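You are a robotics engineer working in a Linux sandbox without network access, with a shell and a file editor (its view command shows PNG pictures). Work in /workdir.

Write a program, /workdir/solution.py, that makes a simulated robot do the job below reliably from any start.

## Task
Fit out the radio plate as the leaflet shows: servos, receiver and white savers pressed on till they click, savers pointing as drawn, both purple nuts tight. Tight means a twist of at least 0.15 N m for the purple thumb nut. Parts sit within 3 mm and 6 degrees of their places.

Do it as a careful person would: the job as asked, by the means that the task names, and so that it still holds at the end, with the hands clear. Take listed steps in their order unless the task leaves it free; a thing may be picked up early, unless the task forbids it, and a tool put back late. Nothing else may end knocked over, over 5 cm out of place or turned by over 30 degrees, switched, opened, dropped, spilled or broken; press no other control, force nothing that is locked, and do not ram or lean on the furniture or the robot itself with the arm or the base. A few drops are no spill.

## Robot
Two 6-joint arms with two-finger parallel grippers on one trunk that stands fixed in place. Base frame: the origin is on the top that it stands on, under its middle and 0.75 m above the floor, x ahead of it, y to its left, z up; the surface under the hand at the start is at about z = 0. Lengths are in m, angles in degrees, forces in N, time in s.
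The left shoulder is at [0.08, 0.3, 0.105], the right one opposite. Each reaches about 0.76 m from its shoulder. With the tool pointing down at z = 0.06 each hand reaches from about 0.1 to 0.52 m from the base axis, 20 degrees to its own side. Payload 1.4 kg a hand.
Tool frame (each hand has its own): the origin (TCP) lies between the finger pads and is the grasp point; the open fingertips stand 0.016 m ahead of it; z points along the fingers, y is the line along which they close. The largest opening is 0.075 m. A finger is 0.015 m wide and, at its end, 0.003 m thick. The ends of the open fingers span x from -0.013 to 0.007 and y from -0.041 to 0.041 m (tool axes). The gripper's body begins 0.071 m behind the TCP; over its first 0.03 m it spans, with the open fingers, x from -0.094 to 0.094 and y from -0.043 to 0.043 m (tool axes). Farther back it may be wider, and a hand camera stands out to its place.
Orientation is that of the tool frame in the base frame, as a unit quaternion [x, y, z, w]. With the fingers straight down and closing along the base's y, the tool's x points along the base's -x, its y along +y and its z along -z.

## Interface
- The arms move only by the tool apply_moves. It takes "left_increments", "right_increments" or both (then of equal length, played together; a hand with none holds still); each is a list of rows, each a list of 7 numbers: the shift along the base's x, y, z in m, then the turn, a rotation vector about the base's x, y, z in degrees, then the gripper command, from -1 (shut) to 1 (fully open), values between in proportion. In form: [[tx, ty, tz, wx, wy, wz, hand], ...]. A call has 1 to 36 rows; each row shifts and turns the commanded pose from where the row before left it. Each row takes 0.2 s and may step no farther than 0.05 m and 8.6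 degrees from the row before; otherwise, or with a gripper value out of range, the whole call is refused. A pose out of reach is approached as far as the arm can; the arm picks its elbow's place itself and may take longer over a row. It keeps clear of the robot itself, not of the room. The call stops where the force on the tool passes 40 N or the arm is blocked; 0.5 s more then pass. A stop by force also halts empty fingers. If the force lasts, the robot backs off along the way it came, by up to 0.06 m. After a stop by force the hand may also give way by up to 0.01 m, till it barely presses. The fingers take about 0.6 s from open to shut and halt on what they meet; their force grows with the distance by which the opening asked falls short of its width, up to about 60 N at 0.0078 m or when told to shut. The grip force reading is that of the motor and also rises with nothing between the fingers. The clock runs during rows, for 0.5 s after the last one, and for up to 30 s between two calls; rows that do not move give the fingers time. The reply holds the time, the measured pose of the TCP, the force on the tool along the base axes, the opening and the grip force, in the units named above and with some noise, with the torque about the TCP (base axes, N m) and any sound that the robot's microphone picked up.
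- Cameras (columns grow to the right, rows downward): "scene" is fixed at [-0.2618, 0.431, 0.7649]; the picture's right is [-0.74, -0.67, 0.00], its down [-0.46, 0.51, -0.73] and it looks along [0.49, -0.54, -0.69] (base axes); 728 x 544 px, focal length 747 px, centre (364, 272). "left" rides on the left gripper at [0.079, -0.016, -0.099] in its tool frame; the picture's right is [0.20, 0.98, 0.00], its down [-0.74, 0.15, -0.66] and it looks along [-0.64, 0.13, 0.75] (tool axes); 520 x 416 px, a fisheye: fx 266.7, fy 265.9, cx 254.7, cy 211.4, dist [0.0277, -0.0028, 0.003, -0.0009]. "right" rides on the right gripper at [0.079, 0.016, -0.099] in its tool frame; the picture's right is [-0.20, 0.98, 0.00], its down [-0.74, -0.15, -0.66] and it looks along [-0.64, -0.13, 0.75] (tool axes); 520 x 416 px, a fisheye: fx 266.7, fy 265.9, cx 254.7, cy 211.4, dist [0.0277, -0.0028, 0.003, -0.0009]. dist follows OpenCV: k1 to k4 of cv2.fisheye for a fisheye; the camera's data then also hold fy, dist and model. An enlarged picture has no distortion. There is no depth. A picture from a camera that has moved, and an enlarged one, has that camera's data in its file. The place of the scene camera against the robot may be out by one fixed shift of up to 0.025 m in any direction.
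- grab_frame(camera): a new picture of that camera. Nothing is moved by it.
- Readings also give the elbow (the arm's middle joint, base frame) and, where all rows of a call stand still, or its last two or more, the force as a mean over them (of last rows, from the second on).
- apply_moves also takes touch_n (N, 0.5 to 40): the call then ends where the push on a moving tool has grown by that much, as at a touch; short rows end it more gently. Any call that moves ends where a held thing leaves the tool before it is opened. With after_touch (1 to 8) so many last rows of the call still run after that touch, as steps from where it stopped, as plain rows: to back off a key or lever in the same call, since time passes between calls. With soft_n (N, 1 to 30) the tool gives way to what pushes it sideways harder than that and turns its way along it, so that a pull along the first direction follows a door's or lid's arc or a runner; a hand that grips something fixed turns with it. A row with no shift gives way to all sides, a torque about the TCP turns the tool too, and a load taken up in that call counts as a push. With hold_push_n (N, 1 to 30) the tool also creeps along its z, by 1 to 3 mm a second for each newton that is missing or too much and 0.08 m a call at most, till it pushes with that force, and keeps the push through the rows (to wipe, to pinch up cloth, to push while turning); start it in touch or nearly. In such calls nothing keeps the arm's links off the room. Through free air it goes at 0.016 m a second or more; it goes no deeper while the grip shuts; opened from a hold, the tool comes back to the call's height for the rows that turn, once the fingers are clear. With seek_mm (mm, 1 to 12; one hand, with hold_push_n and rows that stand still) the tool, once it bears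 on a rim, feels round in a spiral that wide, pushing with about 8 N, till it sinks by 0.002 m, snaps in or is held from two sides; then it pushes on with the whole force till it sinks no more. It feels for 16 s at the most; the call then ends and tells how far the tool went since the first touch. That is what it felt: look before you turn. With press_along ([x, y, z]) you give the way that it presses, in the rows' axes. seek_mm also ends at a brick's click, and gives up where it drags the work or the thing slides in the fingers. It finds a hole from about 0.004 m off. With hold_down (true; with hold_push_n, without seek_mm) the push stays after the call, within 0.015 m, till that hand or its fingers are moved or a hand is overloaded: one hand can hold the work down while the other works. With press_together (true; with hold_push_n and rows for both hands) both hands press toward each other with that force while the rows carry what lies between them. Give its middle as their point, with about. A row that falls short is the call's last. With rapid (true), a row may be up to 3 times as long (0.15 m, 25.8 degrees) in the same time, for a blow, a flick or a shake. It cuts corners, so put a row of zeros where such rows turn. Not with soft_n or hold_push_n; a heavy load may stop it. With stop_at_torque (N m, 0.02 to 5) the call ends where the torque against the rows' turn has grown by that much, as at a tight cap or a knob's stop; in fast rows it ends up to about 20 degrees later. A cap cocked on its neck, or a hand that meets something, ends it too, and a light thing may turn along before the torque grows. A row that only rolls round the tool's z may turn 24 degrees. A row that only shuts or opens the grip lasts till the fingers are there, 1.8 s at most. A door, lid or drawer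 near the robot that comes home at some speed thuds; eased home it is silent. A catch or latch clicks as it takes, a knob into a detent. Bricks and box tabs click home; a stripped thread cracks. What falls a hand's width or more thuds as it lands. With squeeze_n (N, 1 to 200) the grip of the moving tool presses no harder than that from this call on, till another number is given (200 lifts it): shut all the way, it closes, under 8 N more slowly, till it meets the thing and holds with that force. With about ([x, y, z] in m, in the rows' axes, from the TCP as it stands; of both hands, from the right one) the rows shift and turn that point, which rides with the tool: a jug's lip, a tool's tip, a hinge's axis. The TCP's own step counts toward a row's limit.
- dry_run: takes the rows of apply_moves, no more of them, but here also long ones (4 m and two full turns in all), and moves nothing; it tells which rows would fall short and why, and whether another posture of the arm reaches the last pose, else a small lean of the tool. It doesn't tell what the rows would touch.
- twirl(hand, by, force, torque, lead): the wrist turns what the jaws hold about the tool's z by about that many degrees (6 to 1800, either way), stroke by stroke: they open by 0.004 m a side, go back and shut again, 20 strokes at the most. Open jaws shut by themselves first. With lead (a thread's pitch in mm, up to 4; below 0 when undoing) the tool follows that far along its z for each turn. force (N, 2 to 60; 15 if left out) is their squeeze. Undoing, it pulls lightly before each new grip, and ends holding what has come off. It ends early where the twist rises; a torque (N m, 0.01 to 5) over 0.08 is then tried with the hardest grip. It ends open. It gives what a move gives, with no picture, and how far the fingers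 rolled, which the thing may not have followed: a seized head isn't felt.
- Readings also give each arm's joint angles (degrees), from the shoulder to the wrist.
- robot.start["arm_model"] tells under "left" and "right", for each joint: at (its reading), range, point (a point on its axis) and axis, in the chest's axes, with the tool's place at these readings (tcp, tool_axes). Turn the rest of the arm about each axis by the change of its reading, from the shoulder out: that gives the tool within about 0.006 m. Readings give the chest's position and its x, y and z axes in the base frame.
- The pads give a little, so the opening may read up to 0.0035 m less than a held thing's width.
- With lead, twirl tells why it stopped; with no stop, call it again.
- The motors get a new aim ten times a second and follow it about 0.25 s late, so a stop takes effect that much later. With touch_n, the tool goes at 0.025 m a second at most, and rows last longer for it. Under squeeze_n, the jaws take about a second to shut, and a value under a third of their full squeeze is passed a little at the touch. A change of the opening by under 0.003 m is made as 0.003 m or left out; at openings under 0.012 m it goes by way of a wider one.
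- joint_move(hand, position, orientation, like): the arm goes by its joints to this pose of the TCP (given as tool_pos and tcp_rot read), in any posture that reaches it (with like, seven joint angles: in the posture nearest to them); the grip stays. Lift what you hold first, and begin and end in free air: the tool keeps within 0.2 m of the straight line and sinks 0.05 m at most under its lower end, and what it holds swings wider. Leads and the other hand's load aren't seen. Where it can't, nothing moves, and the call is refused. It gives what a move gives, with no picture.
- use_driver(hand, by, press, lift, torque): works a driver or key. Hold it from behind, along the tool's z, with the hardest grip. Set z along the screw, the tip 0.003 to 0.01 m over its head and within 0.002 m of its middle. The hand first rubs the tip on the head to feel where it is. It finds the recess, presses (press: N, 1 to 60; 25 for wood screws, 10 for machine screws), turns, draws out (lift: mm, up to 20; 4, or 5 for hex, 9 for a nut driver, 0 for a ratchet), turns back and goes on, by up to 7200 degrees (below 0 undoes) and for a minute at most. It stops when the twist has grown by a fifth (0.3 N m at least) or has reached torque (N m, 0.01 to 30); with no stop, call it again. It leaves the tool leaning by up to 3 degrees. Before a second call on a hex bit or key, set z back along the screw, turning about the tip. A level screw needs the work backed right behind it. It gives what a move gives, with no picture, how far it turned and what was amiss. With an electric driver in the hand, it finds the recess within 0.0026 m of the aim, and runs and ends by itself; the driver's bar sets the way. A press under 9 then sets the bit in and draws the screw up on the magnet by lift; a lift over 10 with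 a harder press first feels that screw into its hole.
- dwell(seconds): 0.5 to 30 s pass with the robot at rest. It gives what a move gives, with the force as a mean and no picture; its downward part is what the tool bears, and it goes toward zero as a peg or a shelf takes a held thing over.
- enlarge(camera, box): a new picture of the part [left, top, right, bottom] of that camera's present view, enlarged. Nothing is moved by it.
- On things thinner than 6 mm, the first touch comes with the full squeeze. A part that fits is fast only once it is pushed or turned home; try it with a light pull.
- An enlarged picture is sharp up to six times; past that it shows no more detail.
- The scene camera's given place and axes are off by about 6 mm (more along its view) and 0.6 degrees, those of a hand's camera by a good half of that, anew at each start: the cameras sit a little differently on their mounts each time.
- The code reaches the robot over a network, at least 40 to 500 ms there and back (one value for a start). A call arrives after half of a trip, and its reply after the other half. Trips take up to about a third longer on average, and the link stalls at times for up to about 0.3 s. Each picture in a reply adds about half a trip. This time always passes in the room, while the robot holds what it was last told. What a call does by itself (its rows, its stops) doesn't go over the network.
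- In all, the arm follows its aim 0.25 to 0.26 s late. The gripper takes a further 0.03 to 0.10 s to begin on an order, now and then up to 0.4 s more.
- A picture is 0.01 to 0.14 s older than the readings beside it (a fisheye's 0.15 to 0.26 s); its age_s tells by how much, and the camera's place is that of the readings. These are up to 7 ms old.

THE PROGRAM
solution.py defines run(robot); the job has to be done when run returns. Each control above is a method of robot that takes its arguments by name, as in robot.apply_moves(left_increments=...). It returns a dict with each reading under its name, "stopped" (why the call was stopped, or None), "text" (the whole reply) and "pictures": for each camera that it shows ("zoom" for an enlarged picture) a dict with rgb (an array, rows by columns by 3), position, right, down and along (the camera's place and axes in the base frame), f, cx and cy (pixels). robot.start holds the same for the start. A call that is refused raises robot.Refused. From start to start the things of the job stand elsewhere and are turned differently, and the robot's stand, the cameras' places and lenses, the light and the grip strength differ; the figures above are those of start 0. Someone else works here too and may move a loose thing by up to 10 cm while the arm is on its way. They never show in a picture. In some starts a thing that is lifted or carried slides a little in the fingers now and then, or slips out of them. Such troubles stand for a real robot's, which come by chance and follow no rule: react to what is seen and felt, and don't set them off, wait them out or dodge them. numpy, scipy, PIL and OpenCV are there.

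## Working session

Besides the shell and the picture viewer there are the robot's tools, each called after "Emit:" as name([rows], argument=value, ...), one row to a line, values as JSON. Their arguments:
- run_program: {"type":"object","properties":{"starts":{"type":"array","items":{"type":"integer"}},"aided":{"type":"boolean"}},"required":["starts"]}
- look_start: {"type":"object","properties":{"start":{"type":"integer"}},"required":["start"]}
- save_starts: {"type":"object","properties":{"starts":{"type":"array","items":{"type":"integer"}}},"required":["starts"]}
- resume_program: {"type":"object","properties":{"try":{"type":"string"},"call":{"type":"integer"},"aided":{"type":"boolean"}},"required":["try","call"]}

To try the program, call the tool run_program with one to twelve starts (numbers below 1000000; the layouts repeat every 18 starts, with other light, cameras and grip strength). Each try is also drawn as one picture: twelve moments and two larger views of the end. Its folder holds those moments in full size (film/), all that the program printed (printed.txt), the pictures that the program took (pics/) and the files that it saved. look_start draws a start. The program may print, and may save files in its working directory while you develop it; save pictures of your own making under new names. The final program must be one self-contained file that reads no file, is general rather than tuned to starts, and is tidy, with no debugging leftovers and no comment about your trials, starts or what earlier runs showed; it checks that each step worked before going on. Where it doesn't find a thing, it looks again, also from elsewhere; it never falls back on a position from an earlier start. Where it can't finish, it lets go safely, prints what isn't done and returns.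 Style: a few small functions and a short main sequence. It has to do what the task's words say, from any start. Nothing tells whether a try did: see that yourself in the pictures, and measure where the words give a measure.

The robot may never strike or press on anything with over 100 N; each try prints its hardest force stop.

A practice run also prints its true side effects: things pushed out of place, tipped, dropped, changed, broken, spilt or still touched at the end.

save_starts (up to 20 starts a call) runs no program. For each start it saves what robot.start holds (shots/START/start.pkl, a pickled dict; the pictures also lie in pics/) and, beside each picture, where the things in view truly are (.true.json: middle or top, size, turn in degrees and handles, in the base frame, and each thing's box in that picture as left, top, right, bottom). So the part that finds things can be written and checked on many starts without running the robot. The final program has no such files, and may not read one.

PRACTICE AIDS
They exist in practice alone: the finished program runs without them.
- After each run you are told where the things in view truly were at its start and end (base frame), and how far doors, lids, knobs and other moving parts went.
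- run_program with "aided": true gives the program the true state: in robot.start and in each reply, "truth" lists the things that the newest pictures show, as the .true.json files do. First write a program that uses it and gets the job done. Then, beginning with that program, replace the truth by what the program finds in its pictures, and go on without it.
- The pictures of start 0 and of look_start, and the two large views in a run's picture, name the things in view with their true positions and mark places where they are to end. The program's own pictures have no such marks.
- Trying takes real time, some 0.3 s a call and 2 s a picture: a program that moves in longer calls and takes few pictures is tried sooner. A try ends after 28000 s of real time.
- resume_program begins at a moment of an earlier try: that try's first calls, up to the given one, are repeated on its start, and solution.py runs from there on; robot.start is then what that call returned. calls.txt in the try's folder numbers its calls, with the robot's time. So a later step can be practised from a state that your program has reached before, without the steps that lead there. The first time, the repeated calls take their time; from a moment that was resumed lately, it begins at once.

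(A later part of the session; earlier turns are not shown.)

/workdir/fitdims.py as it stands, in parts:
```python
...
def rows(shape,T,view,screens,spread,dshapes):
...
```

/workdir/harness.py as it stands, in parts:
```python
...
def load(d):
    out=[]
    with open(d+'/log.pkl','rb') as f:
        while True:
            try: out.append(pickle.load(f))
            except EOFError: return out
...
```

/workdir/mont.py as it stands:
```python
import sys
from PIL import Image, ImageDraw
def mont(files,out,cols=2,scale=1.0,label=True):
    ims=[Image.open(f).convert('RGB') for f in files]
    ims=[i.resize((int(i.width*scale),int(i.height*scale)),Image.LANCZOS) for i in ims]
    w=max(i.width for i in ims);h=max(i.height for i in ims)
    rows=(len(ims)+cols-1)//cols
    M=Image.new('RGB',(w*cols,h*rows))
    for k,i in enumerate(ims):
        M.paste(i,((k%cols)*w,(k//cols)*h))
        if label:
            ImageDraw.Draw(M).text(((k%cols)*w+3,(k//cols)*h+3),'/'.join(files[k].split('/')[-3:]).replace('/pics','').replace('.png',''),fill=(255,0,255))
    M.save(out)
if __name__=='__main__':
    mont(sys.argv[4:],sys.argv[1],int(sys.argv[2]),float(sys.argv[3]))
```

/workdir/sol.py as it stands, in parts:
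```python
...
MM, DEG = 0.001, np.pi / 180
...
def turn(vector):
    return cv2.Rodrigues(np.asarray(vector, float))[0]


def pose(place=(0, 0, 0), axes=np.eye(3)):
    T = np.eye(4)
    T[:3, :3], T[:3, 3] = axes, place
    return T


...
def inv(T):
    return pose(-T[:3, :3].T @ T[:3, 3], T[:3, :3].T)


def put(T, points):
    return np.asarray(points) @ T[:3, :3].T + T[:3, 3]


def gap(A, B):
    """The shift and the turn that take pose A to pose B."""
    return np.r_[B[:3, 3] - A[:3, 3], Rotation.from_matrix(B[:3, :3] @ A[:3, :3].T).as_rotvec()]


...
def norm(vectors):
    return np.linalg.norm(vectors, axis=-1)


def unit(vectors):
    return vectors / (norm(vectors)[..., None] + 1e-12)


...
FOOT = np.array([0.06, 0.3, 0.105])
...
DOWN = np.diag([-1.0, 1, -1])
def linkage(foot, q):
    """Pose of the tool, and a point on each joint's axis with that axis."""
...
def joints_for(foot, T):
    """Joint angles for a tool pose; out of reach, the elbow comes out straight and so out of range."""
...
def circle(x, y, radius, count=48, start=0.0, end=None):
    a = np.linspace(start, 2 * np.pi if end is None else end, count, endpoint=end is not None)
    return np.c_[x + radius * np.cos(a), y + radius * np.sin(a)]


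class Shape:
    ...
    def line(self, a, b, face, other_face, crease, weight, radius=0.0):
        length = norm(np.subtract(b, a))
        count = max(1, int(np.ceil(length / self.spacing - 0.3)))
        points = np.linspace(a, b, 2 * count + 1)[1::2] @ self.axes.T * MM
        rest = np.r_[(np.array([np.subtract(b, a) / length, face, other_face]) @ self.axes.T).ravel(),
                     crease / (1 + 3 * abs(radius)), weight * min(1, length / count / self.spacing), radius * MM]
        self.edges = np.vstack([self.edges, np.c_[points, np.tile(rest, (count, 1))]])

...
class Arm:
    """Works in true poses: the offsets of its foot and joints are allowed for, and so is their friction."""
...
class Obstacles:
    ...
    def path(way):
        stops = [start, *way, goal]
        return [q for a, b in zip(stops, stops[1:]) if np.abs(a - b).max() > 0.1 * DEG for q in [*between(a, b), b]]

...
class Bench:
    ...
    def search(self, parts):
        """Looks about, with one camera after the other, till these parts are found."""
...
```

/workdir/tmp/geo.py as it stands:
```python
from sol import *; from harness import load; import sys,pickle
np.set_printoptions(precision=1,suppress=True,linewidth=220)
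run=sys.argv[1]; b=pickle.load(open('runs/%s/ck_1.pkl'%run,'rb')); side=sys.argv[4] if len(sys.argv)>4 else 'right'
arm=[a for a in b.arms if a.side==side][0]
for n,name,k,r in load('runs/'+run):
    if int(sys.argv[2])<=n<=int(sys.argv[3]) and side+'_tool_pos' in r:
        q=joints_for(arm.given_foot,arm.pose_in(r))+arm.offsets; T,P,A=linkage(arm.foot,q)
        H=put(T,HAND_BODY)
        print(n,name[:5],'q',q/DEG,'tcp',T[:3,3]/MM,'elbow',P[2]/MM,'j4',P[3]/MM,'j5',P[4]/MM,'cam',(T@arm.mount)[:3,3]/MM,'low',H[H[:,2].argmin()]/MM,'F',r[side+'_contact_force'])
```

```bash
cd /workdir; sed -n '/STEP 2/,/STEP 3/p' runs/034_start64/log.txt | cut -c1-200 | head -40; grep -n -E "STEP|SETBACK|PLAN" runs/034_start64/log.txt | cut -c1-150
```

```text
[58] STEP 2 t 100.2
[59] PLAN blue servo right -45 0.0 [160.  20.   0.]
[61] loose blue servo 0.76 0.76 [ 0. -0. -0.  0.  0. -0.]
[61] see_loose score 0.76/421 [261.8  85.8  14.3] 2.6s
[66] see_held score 0.73/369 [ 2.7  0.2 -0.4 -1.  -0.6  0.5] 1.4s
[68] see_held score 0.71/369 [-0.1  0.   0.3 -0.1  0.1 -0.1] 1.4s
[75] identify white saver [  78.  -257.8   10. ] 0.20/211
[76] identify white saver [ 209.9 -102.    10. ] 0.21/205
[77] identify white saver [ 464.9 -342.    10. ] 0.14/231
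[77] identify score 0.21/205 white saver 5.7s
[77] PLAN blue servo right 0 0.0 None
[79] loose blue servo 0.74 0.73 [-0. -0.  0.  0. -0. -0.]
[79] see_loose score 0.74/394 [162.   23.   24.4] 2.6s
[84] see_held score 0.64/271 [ 1.1  0.3  0.5 -0.6 -0.4  0.3] 1.1s
[86] see_held score 0.61/270 [ 0.3  0.  -0.3  0.   0.2 -0.3] 1.3s
[87] see_plate score 0.66/343 (array([ 1. ,  0.5,  0.1,  0.4, -0.1,  0.1]), array([ 202.3, -161.9,    8.8]), array([ 1.7, -0.3, -0.8, -3.3,  1.6, -1.8]), array([-15.5,  -1.8,  -0.5])) 1.9s
[87] OFF blue ser [ 2.8  4.  86.6  4.8 -3.1 -0.7] F [1.4, 1.4, 1.1]
[93] see_held score 0.68/271 [ 0.  -0.1 -0.2  0.2 -0.4 -0. ] 1.5s
[94] see_plate score 0.66/353 (array([ 0. ,  1.2, -0.2,  0.4,  0. ,  0. ]), array([ 202.3, -161.9,    8.7]), array([ 1.7, -0.4, -0.3, -3.7,  1.6, -1.8]), array([-15.5,  -1.8,   1.7])) 1.4s
[94] OFF blue ser [ 1.1 -0.6 28.3  0.3 -0.2  0.1] F [0.0, -0.4, 1.0]
[100] see_held score 0.68/271 [ 0.  -0.1 -0.   0.1  0.  -0. ] 1.4s
[101] see_plate score 0.66/354 (array([-0.2,  0.7,  0.2,  0.4,  0. ,  0. ]), array([ 202.2, -161.9,    8.7]), array([ 1.7, -0.4, -0.3, -3.7,  1.6, -1.7]), array([-15.5,  -1.8,   1.8])) 1.6s
[101] OFF blue ser [ 0.6  1.8 28.  -0.  -0.   0.1] F [0.2, -0.6, 0.5]
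[103] see_held score 0.68/271 [-0. -0.  0.  0. -0. -0.] 1.6s
[104] see_plate score 0.66/351 (array([-0. ,  0.5,  0. ,  0.3, -0. ,  0. ]), array([ 202.2, -162. ,    8.7]), array([ 1.7, -0.4, -0.3, -3.7,  1.6, -1.7]), array([-15.5,  -1.8,   1.8])) 1.7s
[104] OFF blue ser [ 0.7  1.  28.8  0.3 -0.   0.2] F [0.9, 0.2, 2.6]
[106] see_held score 0.67/271 [-0. -0. -0.  0. -0.  0.] 1.1s
[107] see_plate score 0.66/353 (array([-0.2,  0.5,  0. ,  0.3,  0. ,  0. ]), array([ 202.1, -162. ,    8.6]), array([ 1.7, -0.4, -0.3, -3.7,  1.7, -1.7]), array([-15.5,  -1.8,   1.8])) 1.7s
[107] OFF blue ser [ 0.5  1.  27.9  0.1 -0.  -0.1] F [0.7, -0.1, 1.0]
[109] see_held score 0.70/211 [ 1.   0.1 -0.6  0.   1.1  0.2] 1.9s
[110] see_plate score 0.66/350 (array([-0.2,  0.6, -0. ,  0.3, -0. ,  0. ]), array([ 202. , -162. ,    8.6]), array([ 1.7, -0.4, -0.3, -3.6,  1.7, -1.7]), array([-15.5,  -1.8,   1.8])) 1.5s
[110] OFF blue ser [ 0.  -0.7 21.2 -1.4  0.  -0.3] F [1.3, -0.2, 1.4]
[111] press 20
[112]   >> apply_moves heard: snap
[115] CHECKPOINT 2
[115] STEP 3 t 232.1
1:[0] STEP 1 t 0.0
58:[58] STEP 2 t 100.2
59:[59] PLAN blue servo right -45 0.0 [160.  20.   0.]
68:[77] PLAN blue servo right 0 0.0 None
93:[115] STEP 3 t 232.1
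97:[118] PLAN red servo right -24 0.0 [233.4  93.4  10. ]
100:[121] SETBACK something is in the way
101:[126] PLAN red servo left -40 0.0 [160.  20.   0.]
151:[182] PLAN red servo left -40 0.0 [160.  40.   0.]
161:[204] PLAN red servo right 0 0.0 None
186:[252] STEP 4 t 527.9
192:[257] PLAN green receiver right 0 0.0 None
214:[294] STEP 5 t 616.1
222:[300] PLAN orange battery right 0 0.0 None
249:[342] STEP 6 t 713.1
257:[348] PLAN yellow bar right 0 0.0 None
275:[376] STEP 7 t 780.0
278:[378] PLAN purple nut right 0 0.0 None
304:[422] STEP 8 t 886.6
305:[423] PLAN purple nut right 0 0.0 None
322:[452] STEP 10 t 957.5
323:[453] PLAN white saver right 0 0.0 None
500:[775] SETBACK it does not go home
502:[788] PLAN white saver right 0 0.0 None
573:[945] SETBACK it does not go home
575:[957] PLAN white saver right 0 0.0 None
664:[1119] SETBACK it does not go home
703:[1178] PLAN white saver right 0 0.0 None
864:[1527] SETBACK it does not go home
909:[1590] PLAN white saver right 0 0.0 None
1001:[1761] SETBACK it does not go home
1006:[1774] PLAN white saver right 0 0.0 None
1167:[2098] SETBACK it does not go home
1174:[2114] PLAN white saver right 0 0.0 None
1196:[2154] STEP 11 t 4789.6
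1209:[2167] PLAN white saver right 0 0.0 None
```

```bash
cd /workdir; sed -n '322,420p;492,500p' runs/034_start64/log.txt | grep -v -E "see_plate|see_held" | cut -c1-160; ./py tmp/geo.py 034_start64 453 480 | cut -c1-200 | head -12
```

```text
[452] STEP 10 t 957.5
[453] PLAN white saver right 0 0.0 None
[455] loose white saver 0.72 0.72 [ 0.  0.  0. -0.  0.  0.]
[455] see_loose score 0.72/231 [ 449.  -173.3    7.7] 1.2s
[465] OFF white sa [-0.7  2.9 47.3 -2.8 -0.8 -0.5] F [2.3, 2.1, 2.1]
[469] OFF white sa [ 0.5 -2.   8.2 -2.7  0.9  0.3] F [0.2, 0.4, 2.5]
[472] OFF white sa [0.6 0.8 7.8 0.7 0.  0.1] F [2.5, -1.0, 3.1]
[475] OFF white sa [ 0.7  0.9  8.5 -0.7  0.3 -0.3] F [1.2, -1.5, 3.5]
[478] OFF white sa [ 0.7  0.9  8.1 -0.4  0.2 -0.5] F [1.6, 2.3, 15.3]
[484] OFF white sa [ 1.   1.4  8.4 -0.2 -0.1 -0.3] F [-0.1, -0.4, 7.2]
[489] OFF white sa [ 0.5  0.6  8.5  0.4 -0.1 -0. ] F [0.6, 0.2, 7.1]
[492] OFF white sa [ 0.6  0.6  8.5  0.2 -0.3 -0. ] F [-0.2, 0.5, 16.8]
[497] OFF white sa [ 0.6  1.8  8.7  0.1  0.  -0.2] F [-0.5, 0.2, 4.6]
[500] OFF white sa [0.8 1.3 8.5 0.  0.1 0. ] F [-0.7, -1.7, 5.1]
[506] OFF white sa [ 0.2  0.9  8.7 -0.3 -0.3 -0.2] F [0.7, -0.3, 6.9]
[509] OFF white sa [ 0.3  0.9  8.6 -0.1 -0.3 -0.2] F [-1.5, 3.1, 17.2]
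[515] OFF white sa [ 1.2  0.6  8.4  0.1 -0.2 -0.5] F [1.0, -0.8, 6.5]
[518] OFF white sa [0.6 1.4 8.6 0.1 0.2 0.2] F [0.8, -0.4, 7.1]
[525] OFF white sa [ 1.3  1.4  8.5  0.3 -0.1  0.2] F [0.4, 0.8, 7.7]
[530] OFF white sa [ 0.5  1.3  8.5 -0.2 -0.1 -0.1] F [1.4, -0.5, 4.4]
[533] OFF white sa [ 0.5  1.5  7.6  0.1 -0.2 -0.1] F [-0.2, 1.5, 18.3]
[540] OFF white sa [ 2.   1.   8.5 -0.5 -0.   0.1] F [0.6, -0.8, 5.4]
[548] OFF white sa [ 0.1 -1.3  7.2 -0.6  0.2 -0.2] F [1.2, -0.7, 2.7]
[551] OFF white sa [ 1.4  1.5  8.3  0.6 -0.2 -0. ] F [-0.2, -0.4, 7.1]
[554] OFF white sa [ 1.3  1.6  8.3  0.2  0.  -0. ] F [1.0, -0.2, 5.7]
[557] OFF white sa [ 1.4  1.5  8.4  0.1 -0.  -0. ] F [1.3, 2.1, 16.7]
[562] OFF white sa [ 0.7  2.1  8.6  0.  -0.1  0. ] F [1.3, -0.4, 4.7]
[568] OFF white sa [ 0.7  2.7  8.7  0.4 -0.2 -0.2] F [-0.2, -0.7, 7.9]
[572] OFF white sa [ 1.2  2.   8.8 -0.2 -0.5 -0.1] F [0.6, 0.5, 7.9]
[577] OFF white sa [ 0.7  1.2  8.8  0.2  0.  -0.3] F [0.3, -0.1, 9.0]
[580] OFF white sa [ 0.7  1.2  8.5  0.2 -0.3 -0.4] F [0.6, 1.3, 19.0]
[588] OFF white sa [-0.7  1.2  8.6  0.  -0.  -0.3] F [0.3, -0.2, 6.6]
[594] OFF white sa [-0.5  0.3  8.5  0.1 -0.3  0.2] F [1.1, -0.9, 6.5]
[597] OFF white sa [-0.4  0.3  8.6 -0.2 -0.4  0. ] F [0.2, 0.4, 19.4]
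[606] OFF white sa [ 1.2 -0.5  8.5 -0.2 -0.4  0.1] F [0.5, -1.0, 8.3]
[766] OFF white sa [-15.8  10.    0.4   2.2   0.3   1.7] F [-0.6, 0.0, 4.3]
[767] press 16
[769] press 20
[770]   >> apply_moves right hand out of reach, approached as far as the arm can: row 4 (row 4: the arm would meet the robot's body; short by 0.0 m and 0.0 degr
[771] press 25
[772]   >> apply_moves right hand out of reach, approached as far as the arm can: row 3 (row 3: the arm would meet the robot's body; short by 0.0 m and 0.0 degr
[773] press 30
[774]   >> apply_moves right hand out of reach, approached as far as the arm can: row 3 (row 3: the arm would meet the robot's body; short by 0.0 m and 0.0 degr
[775] SETBACK it does not go home
454 apply q [10.6 33.3 77.4 68.4 90.4 92.5] tcp [ 450.8 -182.    53.6] elbow [ 206.8 -271.4  324.5] j4 [ 452.9 -225.3  294.1] j5 [ 454.1 -225.1  220.1] cam [ 453.1 -100.6  151.5] low [ 404.1 -182.2  1
456 apply q [11.  34.3 78.8 65.8 90.3 93.1] tcp [ 453.2 -178.5   40.8] elbow [ 210.2 -269.5  322.1] j4 [ 454.5 -222.   281.3] j5 [ 455.9 -221.7  207.3] cam [455.6 -97.2 138.7] low [ 406.4 -178.6  110.
457 apply q [10.7 34.1 79.1 66.1 89.8 93.2] tcp [ 451.1 -179.6   40.9] elbow [ 209.7 -270.5  322.5] j4 [ 454.2 -224.3  281. ] j5 [ 455.  -224.2  207. ] cam [454.9 -99.1 139.5] low [ 418.  -279.1  111.
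458 apply q [10.7 35.8 81.4 62.8 89.7 92.7] tcp [ 450.7 -179.4   19.7] elbow [ 215.8 -269.3  318.2] j4 [ 456.9 -223.7  259.9] j5 [ 456.9 -223.7  185.9] cam [454.9 -98.7 118.2] low [ 419.3 -279.    90.
459 apply q [10.7 35.8 81.4 62.8 89.8 92.6] tcp [ 450.5 -179.3   19.5] elbow [ 215.8 -269.3  318.2] j4 [ 456.8 -223.6  259.6] j5 [ 456.8 -223.6  185.6] cam [454.5 -98.6 117.9] low [ 419.4 -279.    90.
460 apply q [10.9 34.8 76.5 69.  89.7 92.6] tcp [ 450.  -178.2   47.6] elbow [ 212.1 -269.5  320.8] j4 [ 457.6 -222.3  287.7] j5 [ 457.3 -222.4  213.7] cam [454.4 -97.4 146. ] low [ 508.4 -265.   117.
462 apply q [ 58.5 -15.8 113.2  76.   90.5 -17.4] tcp [ 153.7 -152.   142.8] elbow [  17.3 -346.1  358. ] j4 [ 148.4 -132.4  386.2] j5 [ 152.9 -125.1  312.7] cam [ 112.9 -234.3  230.9] low [ 103.9 -15
463 apply q [ 65.4 -20.5 122.6  77.8  90.9 -33.8] tcp [ 129.1 -182.6  118.6] elbow [  14.4 -367.5  351.3] j4 [ 119.5 -138.3  358.6] j5 [ 119.5 -138.2  284.6] cam [ 125.1 -263.2  217.1] low [ 68.6 -96.
466 apply q [ 62.1 -22.8 129.7  70.6  88.5 -37.7] tcp [ 132.3 -183.8   91.4] elbow [   6.  -374.6  347.3] j4 [ 123.8 -152.   333.7] j5 [ 125.3 -149.1  259.8] cam [ 131.1 -269.9  185.2] low [  89.2 -20
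467 apply q [ 62.4 -21.2 131.7  68.4  88.7 -37.5] tcp [ 131.8 -184.3   78.9] elbow [   9.6 -368.8  350.1] j4 [ 125.5 -146.7  320.3] j5 [ 126.1 -145.5  246.4] cam [ 131.4 -268.1  174.7] low [ 178.  -18
470 apply q [ 61.5 -23.3 132.7  67.1  87.4 -38.2] tcp [ 131.7 -182.1   78.5] elbow [   4.4 -375.8  346.5] j4 [ 124.1 -155.2  321.5] j5 [ 126.2 -151.3  247.7] cam [ 131.1 -270.4  170.3] low [  89.2 -20
473 apply q [ 62.4 -22.2 132.3  67.4  88.2 -37.1] tcp [ 131.4 -181.6   78.4] elbow [   7.6 -372.5  348.4] j4 [ 123.7 -150.3  320.8] j5 [ 125.3 -147.3  246.9] cam [ 130.  -268.   171.9] low [  88.5 -19
```

```bash
cd /workdir; cat > solution.py <<'EOF'
import sys; sys.path.insert(0,'/workdir')
from sol import *
import pickle
def run(robot):
    arm=Arm(robot,'right'); seed=int(abs(robot.start['right_tool_pos'][2])*1e5); rng=np.random.default_rng(seed); out=[]
    for n in range(120):
        a=rng.uniform(0,40)*DEG; z=rng.choice([rng.uniform(.015,.03),rng.uniform(.015,.15)]); roll=rng.uniform(-100,100)*DEG
        tilt=rng.choice([0,0,rng.uniform(-25,25),rng.uniform(-45,45)])*DEG
        R=turn((a-roll)*Z)@turn(tilt*Y)@DOWN; d=turn(a*Z)@X
        Ts=[pose(arm.foot*[1,1,0]+z*Z+r*d,R) for r in np.arange(.30,.02,-.008)]
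        P=arm.aim; rows=[]
        for T in Ts:
            s=gap(P,T); rows.append([*s[:3],*(s[3:]/DEG),0.0]); P=T
        try: r=robot.dry_run(right_increments=rows)['text']
        except robot.Refused as e: r='REFUSED '+str(e)
        out.append((Ts,r))
    pickle.dump(out,open('probe.pkl','wb'))
    for _,r in out[:3]: print(r[:700])
EOF
```

```text
(no output)
```

Emit:
run_program(starts=[0,1,2], aided=true)

```text
start 0: the program ran to its end; ended at 22 s after 120 calls; force stops 0; side effects: none; picture: runs/035_start0/film.png
truly, at the start (base frame, m): radio plate middle [0.155, -0.12, 0.045], turned -65.0 degrees; orange battery pack middle [0.278, -0.219, 0.015], turned -4.0 degrees; yellow battery bar middle [0.352, -0.147, 0.004], turned -64.0 degrees; blue servo middle [0.379, 0.07, 0.01], turned -31.0 degrees; white servo saver middle [0.065, 0.061, 0.006], turned -52.0 degrees; red servo middle [0.166, 0.069, 0.01], turned 44.0 degrees; white servo saver middle [0.328, -0.083, 0.006], turned 131.0 degrees; green receiver middle [0.277, -0.029, 0.009], turned -9.0 degrees; purple thumb nut middle [0.332, -0.217, 0.008], turned -94.0 degrees; purple thumb nut middle [0.368, -0.332, 0.008], turned 101.0 degrees; intake trumpet middle [0.355, 0.271, 0.021], turned -90.0 degrees; intake trumpet middle [0.359, 0.323, 0.021], turned -90.0 degrees; brass thumb nut middle [0.42, 0.295, 0.008], turned -90.0 degrees; intake trumpet middle [0.359, 0.219, 0.021], turned -90.0 degrees; brass thumb nut middle [0.42, 0.36, 0.008], turned -90.0 degrees; intake trumpet middle [0.355, 0.375, 0.021], turned -90.0 degrees
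truly, at the end (base frame, m): radio plate middle [0.155, -0.12, 0.045], turned -65.0 degrees; orange battery pack middle [0.278, -0.219, 0.015], turned -4.0 degrees; yellow battery bar middle [0.352, -0.147, 0.004], turned -64.0 degrees; blue servo middle [0.379, 0.07, 0.01], turned -31.0 degrees; white servo saver middle [0.065, 0.061, 0.006], turned -52.0 degrees; red servo middle [0.166, 0.069, 0.01], turned 44.0 degrees; white servo saver middle [0.328, -0.083, 0.006], turned 131.0 degrees; green receiver middle [0.277, -0.029, 0.009], turned -9.0 degrees; purple thumb nut middle [0.332, -0.217, 0.008], turned -94.0 degrees; purple thumb nut middle [0.368, -0.332, 0.008], turned 101.0 degrees; intake trumpet middle [0.355, 0.271, 0.021], turned -90.0 degrees; intake trumpet middle [0.359, 0.323, 0.021], turned -90.0 degrees; brass thumb nut middle [0.42, 0.295, 0.008], turned -90.0 degrees; intake trumpet middle [0.359, 0.219, 0.021], turned -90.0 degrees; brass thumb nut middle [0.42, 0.36, 0.008], turned -90.0 degrees; intake trumpet middle [0.355, 0.375, 0.021], turned -90.0 degrees
right hand would fall short: row 23, 24, 25, 26, 27, 28, 29, 30, 31, 32, 33, 34, 35 (row 23: the arm would meet the robot's body; short by 0.009 m and 0.0 degrees; no clear posture reaches the last pose from here)
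right hand would fall short: row 20, 21, 22, 23, 24, 25, 26, 27, 28, 29, 30, 31, 32, 33, 34, 35 (row 20: the arm would meet the robot's body; short by 0.009 m and 0.0 degrees; no clear posture reaches the last pose from here)
right hand would fall short: row 24, 25, 26, 27, 28, 29, 30, 31, 32, 33, 34, 35 (row 24: the arm would meet the robot's body; short by 0.005 m and 0.0 degrees; no clear posture reaches the last pose from here)

start 1: the program ran to its end; ended at 31 s after 120 calls; force stops 0; side effects: none; picture: runs/035_start1/film.png
truly, at the start (base frame, m): radio plate middle [0.186, 0.058, 0.045], turned -145.0 degrees; orange battery pack middle [0.305, -0.206, 0.015], turned -9.0 degrees; yellow battery bar middle [0.274, -0.328, 0.004], turned -87.0 degrees; blue servo middle [0.272, -0.114, 0.01], turned 117.0 degrees; white servo saver middle [0.215, -0.12, 0.006], turned 1.0 degrees; red servo middle [0.19, -0.215, 0.01], turned 64.0 degrees; white servo saver middle [0.335, -0.097, 0.006], turned -81.0 degrees; green receiver middle [0.367, 0.068, 0.009], turned 122.0 degrees; purple thumb nut middle [0.401, -0.142, 0.008], turned 30.0 degrees; purple thumb nut middle [0.397, -0.221, 0.008], turned 172.0 degrees; intake trumpet middle [0.355, 0.271, 0.021], turned -90.0 degrees; intake trumpet middle [0.359, 0.323, 0.021], turned -90.0 degrees; brass thumb nut middle [0.42, 0.295, 0.008], turned -90.0 degrees; intake trumpet middle [0.359, 0.219, 0.021], turned -90.0 degrees; brass thumb nut middle [0.42, 0.36, 0.008], turned -90.0 degrees; intake trumpet middle [0.355, 0.375, 0.021], turned -90.0 degrees
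truly, at the end (base frame, m): radio plate middle [0.186, 0.058, 0.045], turned -145.0 degrees; orange battery pack middle [0.305, -0.206, 0.015], turned -9.0 degrees; yellow battery bar middle [0.274, -0.328, 0.004], turned -87.0 degrees; blue servo middle [0.272, -0.114, 0.01], turned 117.0 degrees; white servo saver middle [0.215, -0.12, 0.006], turned 1.0 degrees; red servo middle [0.19, -0.215, 0.01], turned 64.0 degrees; white servo saver middle [0.335, -0.097, 0.006], turned -81.0 degrees; green receiver middle [0.367, 0.068, 0.009], turned 122.0 degrees; purple thumb nut middle [0.401, -0.142, 0.008], turned 30.0 degrees; purple thumb nut middle [0.397, -0.221, 0.008], turned 172.0 degrees; intake trumpet middle [0.355, 0.271, 0.021], turned -90.0 degrees; intake trumpet middle [0.359, 0.323, 0.021], turned -90.0 degrees; brass thumb nut middle [0.42, 0.295, 0.008], turned -90.0 degrees; brass thumb nut middle [0.42, 0.36, 0.008], turned -90.0 degrees; intake trumpet middle [0.359, 0.219, 0.021], turned -90.0 degrees; intake trumpet middle [0.355, 0.375, 0.021], turned -90.0 degrees
right hand would fall short: row 22, 23, 24, 25, 26, 27, 28, 29, 30, 31, 32, 33, 34, 35 (row 22: the arm would meet the robot's body; short by 0.004 m and 0.0 degrees; no clear posture reaches the last pose from here)
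right hand would fall short: row 27, 28, 29, 30, 31, 32, 33, 34, 35 (row 27: the arm would meet the robot's body; short by 0.006 m and 0.0 degrees; no clear posture reaches the last pose from here)
right hand would fall short: row 23, 24, 25, 26, 27, 28, 29, 30, 31, 32, 33, 34, 35 (row 23: joint 4 at its end (1 is at the shoulder); short by 0.006 m and 0.0 degrees; no clear posture reaches the last pose from here)

start 2: the program ran to its end; ended at 40 s after 120 calls; force stops 0; side effects: none; picture: runs/035_start2/film.png
truly, at the start (base frame, m): radio plate middle [0.182, -0.162, 0.045], turned -76.0 degrees; orange battery pack middle [0.378, -0.229, 0.015], turned -73.0 degrees; yellow battery bar middle [0.241, -0.343, 0.004], turned -85.0 degrees; blue servo middle [0.311, -0.136, 0.01], turned -110.0 degrees; white servo saver middle [0.385, -0.089, 0.006], turned -155.0 degrees; red servo middle [0.211, 0.065, 0.01], turned -171.0 degrees; white servo saver middle [0.079, 0.107, 0.006], turned -26.0 degrees; green receiver middle [0.384, -0.156, 0.009], turned 124.0 degrees; purple thumb nut middle [0.37, -0.017, 0.008], turned 63.0 degrees; purple thumb nut middle [0.358, -0.295, 0.008], turned -151.0 degrees; brass thumb nut middle [0.37, 0.31, 0.008], turned -90.0 degrees; brass thumb nut middle [0.37, 0.245, 0.008], turned -90.0 degrees; intake trumpet middle [0.309, 0.273, 0.021], turned -90.0 degrees; intake trumpet middle [0.305, 0.325, 0.021], turned -90.0 degrees; intake trumpet middle [0.305, 0.221, 0.021], turned -90.0 degrees; intake trumpet middle [0.309, 0.169, 0.021], turned -90.0 degrees
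truly, at the end (base frame, m): radio plate middle [0.182, -0.162, 0.045], turned -76.0 degrees; orange battery pack middle [0.378, -0.229, 0.015], turned -73.0 degrees; yellow battery bar middle [0.241, -0.343, 0.004], turned -85.0 degrees; blue servo middle [0.311, -0.136, 0.01], turned -110.0 degrees; white servo saver middle [0.385, -0.089, 0.006], turned -155.0 degrees; red servo middle [0.211, 0.065, 0.01], turned -171.0 degrees; white servo saver middle [0.079, 0.107, 0.006], turned -26.0 degrees; green receiver middle [0.384, -0.156, 0.009], turned 124.0 degrees; purple thumb nut middle [0.37, -0.017, 0.008], turned 63.0 degrees; purple thumb nut middle [0.358, -0.295, 0.008], turned -151.0 degrees; brass thumb nut middle [0.37, 0.31, 0.008], turned -90.0 degrees; brass thumb nut middle [0.37, 0.245, 0.008], turned -90.0 degrees; intake trumpet middle [0.309, 0.273, 0.021], turned -90.0 degrees; intake trumpet middle [0.305, 0.325, 0.021], turned -90.0 degrees; intake trumpet middle [0.305, 0.221, 0.021], turned -90.0 degrees; intake trumpet middle [0.309, 0.169, 0.021], turned -90.0 degrees
right hand would fall short: row 24, 25, 26, 27, 28, 29, 30, 31, 32, 33, 34, 35 (row 24: the arm would meet the robot's body; short by 0.005 m and 0.0 degrees; no clear posture reaches the last pose from here)
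right hand would fall short: row 14, 15, 16, 17, 18, 19, 20, 21, 22, 23, 24, 25, 26, 27, 28, 29, 30, 31, 32, 33, 34, 35 (row 14: the arm would meet the robot's body; short by 0.009 m and 0.0 degrees; no clear posture reaches the last pose from here)
right hand would fall short: row 20, 21, 22, 23, 24, 25, 26, 27, 28, 29, 30, 31, 32, 33, 34, 35 (row 20: the arm would meet the robot's body; short by 0.005 m and 0.0 degrees; no clear posture reaches the last pose from here)
```

```bash
cd /workdir; cat > tmp/selfc.py <<'EOF'
from sol import *; import pickle,re,glob
np.set_printoptions(precision=0,suppress=True,linewidth=220,floatmode='fixed')
foot=FOOT*[1,-1,1]; B=[]; FREE=[]
for f in glob.glob('runs/035_start*/probe.pkl'):
    for Ts,r in pickle.load(open(f,'rb')):
        m=re.search(r'\(row (\d+): ([^;]*); short by ([\d.]+) m and ([\d.]+)',r)
        if not m: FREE+=Ts; continue
        k=int(m[1])-1; FREE+=Ts[:k]
        if 'body' in m[2] and k>0 and float(m[4])<1:
            d=unit(Ts[0][:3,3]-Ts[-1][:3,3]); B.append(pose(d*float(m[3]))@Ts[k])
pickle.dump((B,FREE),open('tmp/selfc.pkl','wb')); print(len(B),len(FREE))
import matplotlib; matplotlib.use('Agg'); import matplotlib.pyplot as plt
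fig,ax=plt.subplots(2,3,figsize=(18,11))
Q=np.array([joints_for(foot,T) for T in B])/DEG
# shoulder point, foot in tool frame
S=np.array([put(inv(T),linkage(foot,joints_for(foot,T))[1][1]) for T in B])/MM
Rr=np.array([norm((T[:3,3]-foot)[:2]) for T in B])/MM; Zs=np.array([T[2,3] for T in B])/MM; up=np.array([T[2,2]<-.999 for T in B])
c=ax[0,0].scatter(Q[up,5],Rr[up],c=Zs[up]); plt.colorbar(c); ax[0,0].set_title('radius vs q6, colour z (upright)')
c=ax[0,1].scatter(S[:,0],S[:,1],c=S[:,2]); plt.colorbar(c); ax[0,1].set_title('shoulder in tool xy'); ax[0,1].axis('equal')
c=ax[0,2].scatter(S[:,0],S[:,2],c=S[:,1]); plt.colorbar(c); ax[0,2].set_title('shoulder in tool xz'); ax[0,2].axis('equal')
c=ax[1,0].scatter(Q[:,5],Q[:,2],c=Q[:,3]); plt.colorbar(c); ax[1,0].set_title('q3 vs q6 colour q4')
cam=np.array([.079,.016,-.099])
C=np.array([(put(T,cam)-foot)@turn(q[0]*DEG*Z) for T,q in zip(B,Q)])/MM
c=ax[1,1].scatter(C[:,0],C[:,2],c=C[:,1]); plt.colorbar(c); ax[1,1].set_title('cam in swing frame xz'); ax[1,1].axis('equal')
c=ax[1,2].scatter(C[:,0],C[:,1],c=C[:,2]); plt.colorbar(c); ax[1,2].set_title('cam in swing frame xy'); ax[1,2].axis('equal')
plt.tight_layout(); plt.savefig('tmp/m.png',dpi=80)
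EOF
./py tmp/selfc.py
```

```text
332 7897Traceback (most recent call last):
  File "/workdir/tmp/selfc.py", line 12, in <module>
    import matplotlib; matplotlib.use('Agg'); import matplotlib.pyplot as plt
    ^^^^^^^^^^^^^^^^^
ModuleNotFoundError: No module named 'matplotlib'
```

```bash
cd /workdir; cat > tmp/scat.py <<'EOF'
import numpy as np,cv2
def scat(x,y,c,title,W=600,equal=False):
    img=np.full((W,W,3),255,np.uint8); x,y,c=map(np.asarray,(x,y,c))
    sx=(W-80)/max(np.ptp(x),1e-9); sy=(W-80)/max(np.ptp(y),1e-9)
    if equal: sx=sy=min(sx,sy)
    f=lambda a,b:(int(50+(a-x.min())*sx),int(W-40-(b-y.min())*sy))
    def ticks(v):
        st=10**np.floor(np.log10(np.ptp(v)/3+1e-9)); st*=1 if np.ptp(v)/st<12 else 2 if np.ptp(v)/st<24 else 5
        return np.arange(np.ceil(v.min()/st),v.max()/st+1e-9)*st
    for t in ticks(x): p=f(t,y.min()); cv2.line(img,(p[0],20),(p[0],W-30),(220,)*3); cv2.putText(img,'%g'%t,(p[0]-12,W-12),0,.4,(0,0,0))
    for t in ticks(y): p=f(x.min(),t); cv2.line(img,(40,p[1]),(W,p[1]),(220,)*3); cv2.putText(img,'%g'%t,(2,p[1]+4),0,.4,(0,0,0))
    col=cv2.applyColorMap(np.uint8((c-c.min())/max(np.ptp(c),1e-9)*255)[:,None],cv2.COLORMAP_JET)[:,0]
    for a,b,k in zip(x,y,col): cv2.circle(img,f(a,b),3,tuple(map(int,k)),-1)
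    cv2.putText(img,'%s [blue %.3g, red %.3g]'%(title,c.min(),c.max()),(5,14),0,.5,(0,0,0)); return img
def save(imgs,cols=3,name='/workdir/tmp/m.png'):
    imgs=list(imgs)+[np.zeros_like(imgs[0])]*(-len(imgs)%cols)
    cv2.imwrite(name,np.vstack([np.hstack(imgs[k:k+cols]) for k in range(0,len(imgs),cols)]))
EOF
python3 - <<'EOF'
s=open('/workdir/tmp/selfc.py').read()
s=s[:s.index('import matplotlib')]+'''import sys; sys.path.insert(0,'tmp'); from scat import *
Q=np.array([joints_for(foot,T) for T in B])/DEG
S=np.array([put(inv(T),linkage(foot,joints_for(foot,T))[1][1]) for T in B])/MM
Rr=np.array([norm((T[:3,3]-foot)[:2]) for T in B])/MM; Zs=np.array([T[2,3] for T in B])/MM; up=np.array([T[2,2]<-.999 for T in B])
cam=np.array([.079,.016,-.099])
C=np.array([(put(T,cam)-foot)@turn(q[0]*DEG*Z) for T,q in zip(B,Q)])/MM
save([scat(Q[up,5],Rr[up],Zs[up],'radius vs q6, colour z'),scat(S[:,0],S[:,1],S[:,2],'shoulder in tool xy',equal=True),scat(S[:,0],S[:,2],S[:,1],'shoulder in tool xz',equal=True),
scat(Q[:,5],Q[:,2],Q[:,3],'q3 vs q6 col q4'),scat(C[:,0],C[:,2],C[:,1],'cam swing xz',equal=True),scat(C[:,0],C[:,1],C[:,2],'cam swing xy',equal=True)])
'''
open('/workdir/tmp/selfc.py','w').write(s)
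EOF
./py tmp/selfc.py
```

```text
332 7897
```

View /workdir/tmp/m.png

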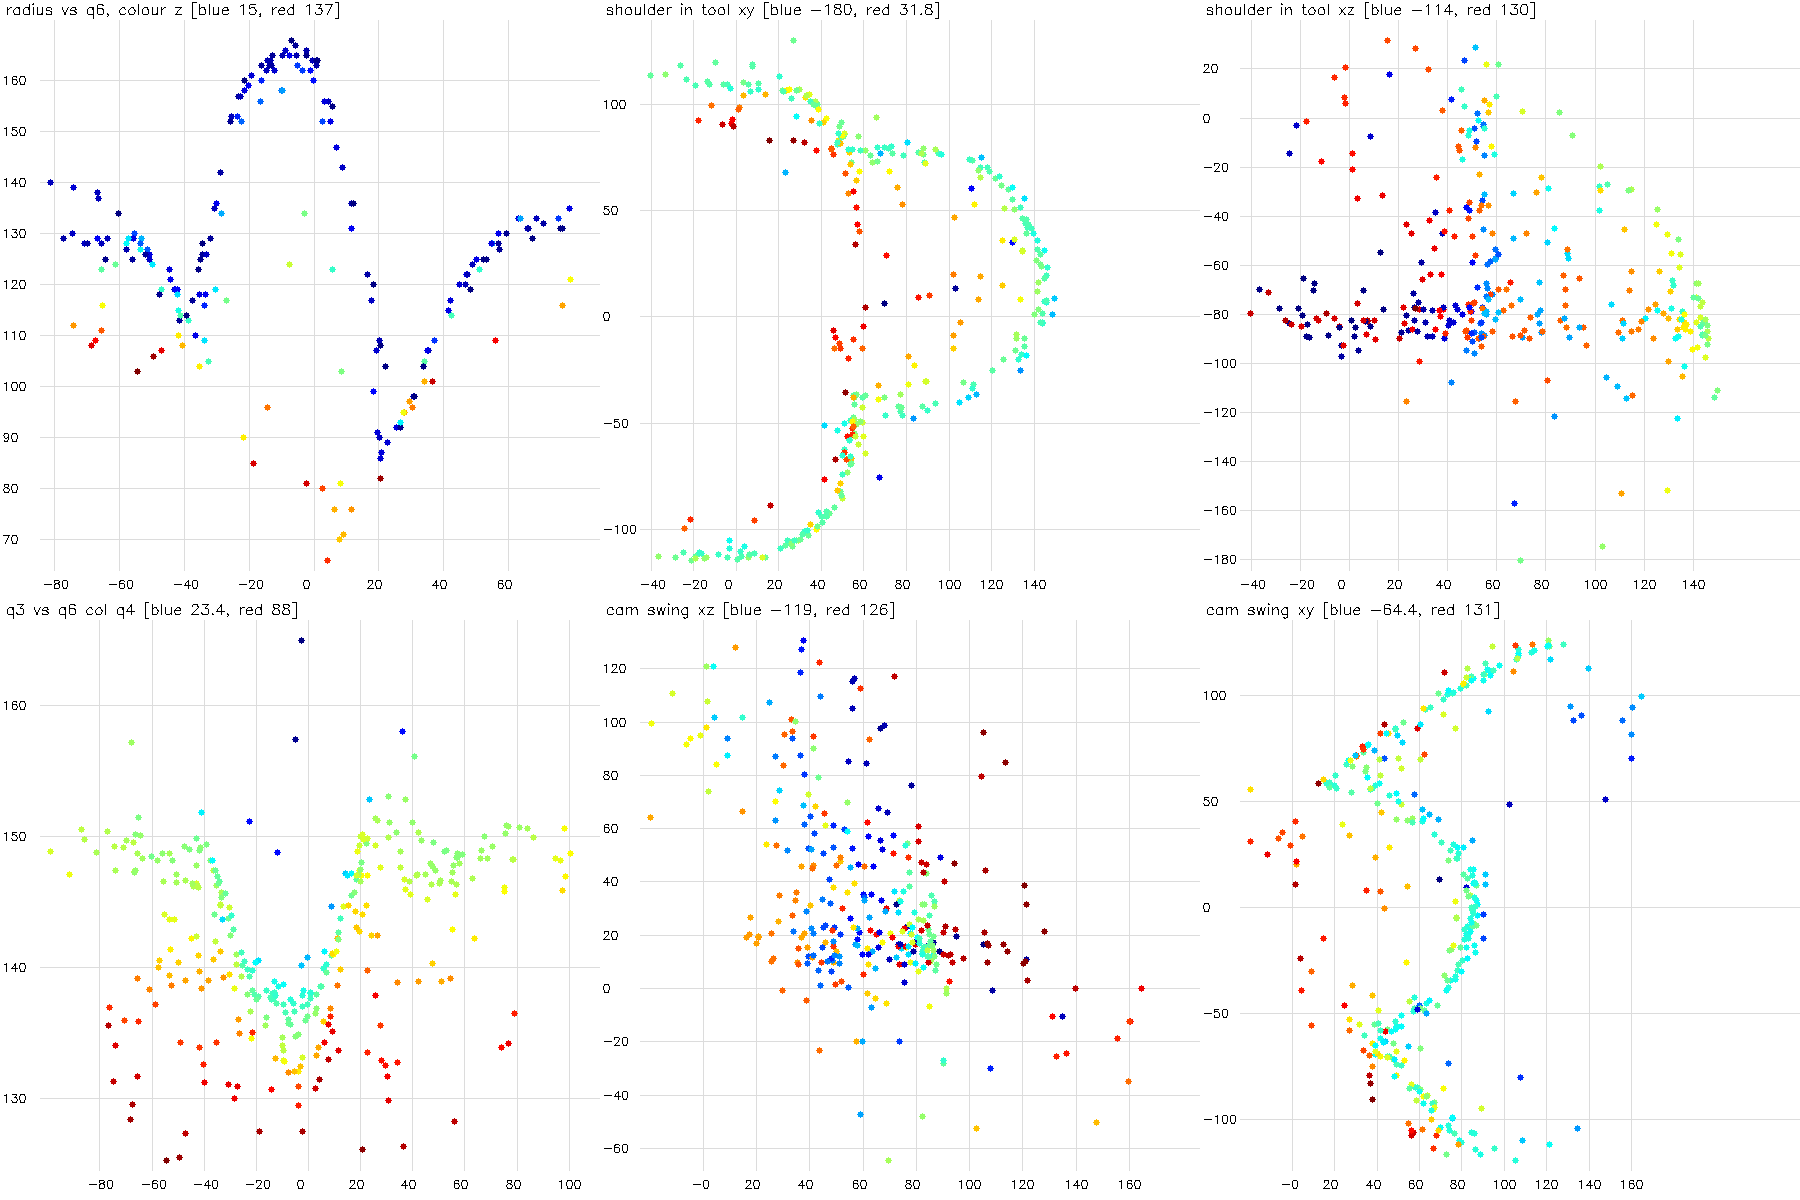

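```bash
cd /workdir; ls runs/034_start64/ov | sed -n '/^046/,/^048/p' | head -20; cd runs/034_start64; python3 ../../mont.py ../../tmp/m.png 3 1 ov/0471_see_held.jpg ov/0472_see_plate.jpg ov/0477_see_held.jpg ov/0478_see_plate.jpg ov/0765_see_held.jpg ov/0766_see_plate.jpg; sed -n '1174,1196p' log.txt | grep -v -E "see_plate|see_held" | cut -c1-150;  cd ../..; ./py tmp/geo.py 034_start64 2120 2150 | cut -c1-200 | head -12
```

```text
0461_see_held.jpg
0464_see_held.jpg
0465_see_plate.jpg
0468_see_held.jpg
0469_see_plate.jpg
0471_see_held.jpg
0472_see_plate.jpg
0474_see_held.jpg
0475_see_plate.jpg
0477_see_held.jpg
0478_see_plate.jpg
0483_see_held.jpg
[2114] PLAN white saver right 0 0.0 None
[2116] loose white saver 0.75 0.75 [-0. -0.  0.  0.  0.  0.]
[2116] see_loose score 0.75/232 [ 398.8 -263.     7.1] 1.1s
[2125] OFF white sa [ 0.3  3.4 46.7  0.9 -1.5 -0.2] F [2.6, 0.4, 1.7]
[2132] OFF white sa [ 2.  -0.5  8.5  0.2 -0.6 -0.4] F [1.3, -1.0, 2.1]
[2138] OFF white sa [-0.9  0.4  7.8  0.4 -0.2  0.1] F [0.8, -0.8, 3.1]
[2146] OFF white sa [-0.1  0.4  7.3 -0.2 -0.   0.2] F [0.2, -0.2, 2.2]
[2149] OFF white sa [-0.2  0.2  2.6  0.3  0.1  0.5] F [2.5, -1.0, 7.5]
[2150] press 16
[2151]   >> apply_moves heard: snap
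[2154] CHECKPOINT 10
[2154] STEP 11 t 4789.6
2120 apply q [  9.3  30.4  89.   60.   89.8 -13.5] tcp [ 397.2 -253.8   22.5] elbow [ 196.3 -276.9  331.6] j4 [ 435.9 -237.6  263.2] j5 [ 436.5 -237.5  189.2] cam [ 317.  -270.9  119.9] low [ 408.5 -2
2121 apply q [  9.4  28.9  84.8  66.   89.8 -13.5] tcp [ 395.7 -253.2   50.6] elbow [ 190.3 -277.6  335. ] j4 [ 435.3 -236.9  291.1] j5 [ 435.6 -236.8  217.1] cam [ 315.9 -270.5  148.3] low [ 407.5 -2
2123 apply q [ 42.1 -22.3 122.4  77.6  88.4  33.7] tcp [ 132.4 -183.2  123.4] elbow [ -14.8 -355.4  348.3] j4 [ 172.  -186.7  364.2] j5 [ 174.2 -184.7  290.2] cam [  50.3 -184.3  220.7] low [ 132.3 -2
2126 apply q [ 41.3 -19.8 127.7  72.   88.4  32.8] tcp [ 134.9 -184.3   94.5] elbow [  -7.7 -347.7  352.3] j4 [ 181.3 -181.6  334.2] j5 [ 181.3 -181.5  260.2] cam [  55.5 -183.2  194.1] low [ 235.8 -2
2127 apply q [ 41.3 -19.8 129.8  69.8  88.7  32.7] tcp [ 135.5 -185.    85.3] elbow [  -7.7 -347.7  352.3] j4 [ 180.6 -182.1  325.2] j5 [ 180.9 -181.9  251.2] cam [  55.5 -183.9  184.3] low [ 236.  -2
2128 apply q [ 41.1 -19.7 129.7  69.9  88.4  32.4] tcp [ 135.2 -185.1   85.2] elbow [  -7.3 -347.   352.6] j4 [ 181.6 -182.2  324.8] j5 [ 181.6 -182.1  250.8] cam [  55.8 -184.1  184.7] low [ 236.2 -2
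2129 apply q [ 41.3 -20.  130.3  69.7  88.3  32.6] tcp [ 133.2 -185.9   83.7] elbow [  -8.4 -348.2  352. ] j4 [ 180.  -182.9  323.2] j5 [ 180.  -182.9  249.2] cam [  54.1 -184.9  183.3] low [ 234.3 -2
2130 apply q [ 41.2 -20.4 130.4  69.7  88.4  32.4] tcp [ 133.7 -186.4   84.2] elbow [  -9.6 -349.1  351.4] j4 [ 179.1 -184.   324. ] j5 [ 179.4 -183.7  250. ] cam [  53.9 -185.8  183.4] low [ 234.4 -2
2133 apply q [ 41.8 -20.2 130.4  69.9  88.2  32.6] tcp [ 131.1 -185.6   83.9] elbow [  -8.7 -349.3  351.6] j4 [ 178.2 -182.3  323.4] j5 [ 178.1 -182.3  249.4] cam [  52.1 -185.3  183.8] low [ 232.5 -2
2134 apply q [ 41.5 -20.  130.4  70.   88.4  32.1] tcp [ 131.6 -187.3   83.4] elbow [  -8.  -348.2  352.1] j4 [ 179.6 -182.3  322.6] j5 [ 179.2 -182.7  248.7] cam [  52.9 -186.6  183.5] low [ 233.4 -2
2135 apply q [ 41.7 -20.2 130.2  70.   88.3  32.3] tcp [ 132.1 -185.7   84.7] elbow [  -8.5 -349.   351.8] j4 [ 178.8 -182.2  324.2] j5 [ 178.8 -182.2  250.2] cam [  52.9 -185.7  184.3] low [ 233.5 -2
2136 apply q [ 41.7 -20.1 130.4  69.9  88.2  32.7] tcp [ 131.2 -186.    83.7] elbow [  -8.3 -348.8  351.9] j4 [ 178.8 -182.2  323. ] j5 [ 178.6 -182.4  249. ] cam [  52.4 -185.2  183.7] low [ 232.7 -2
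```

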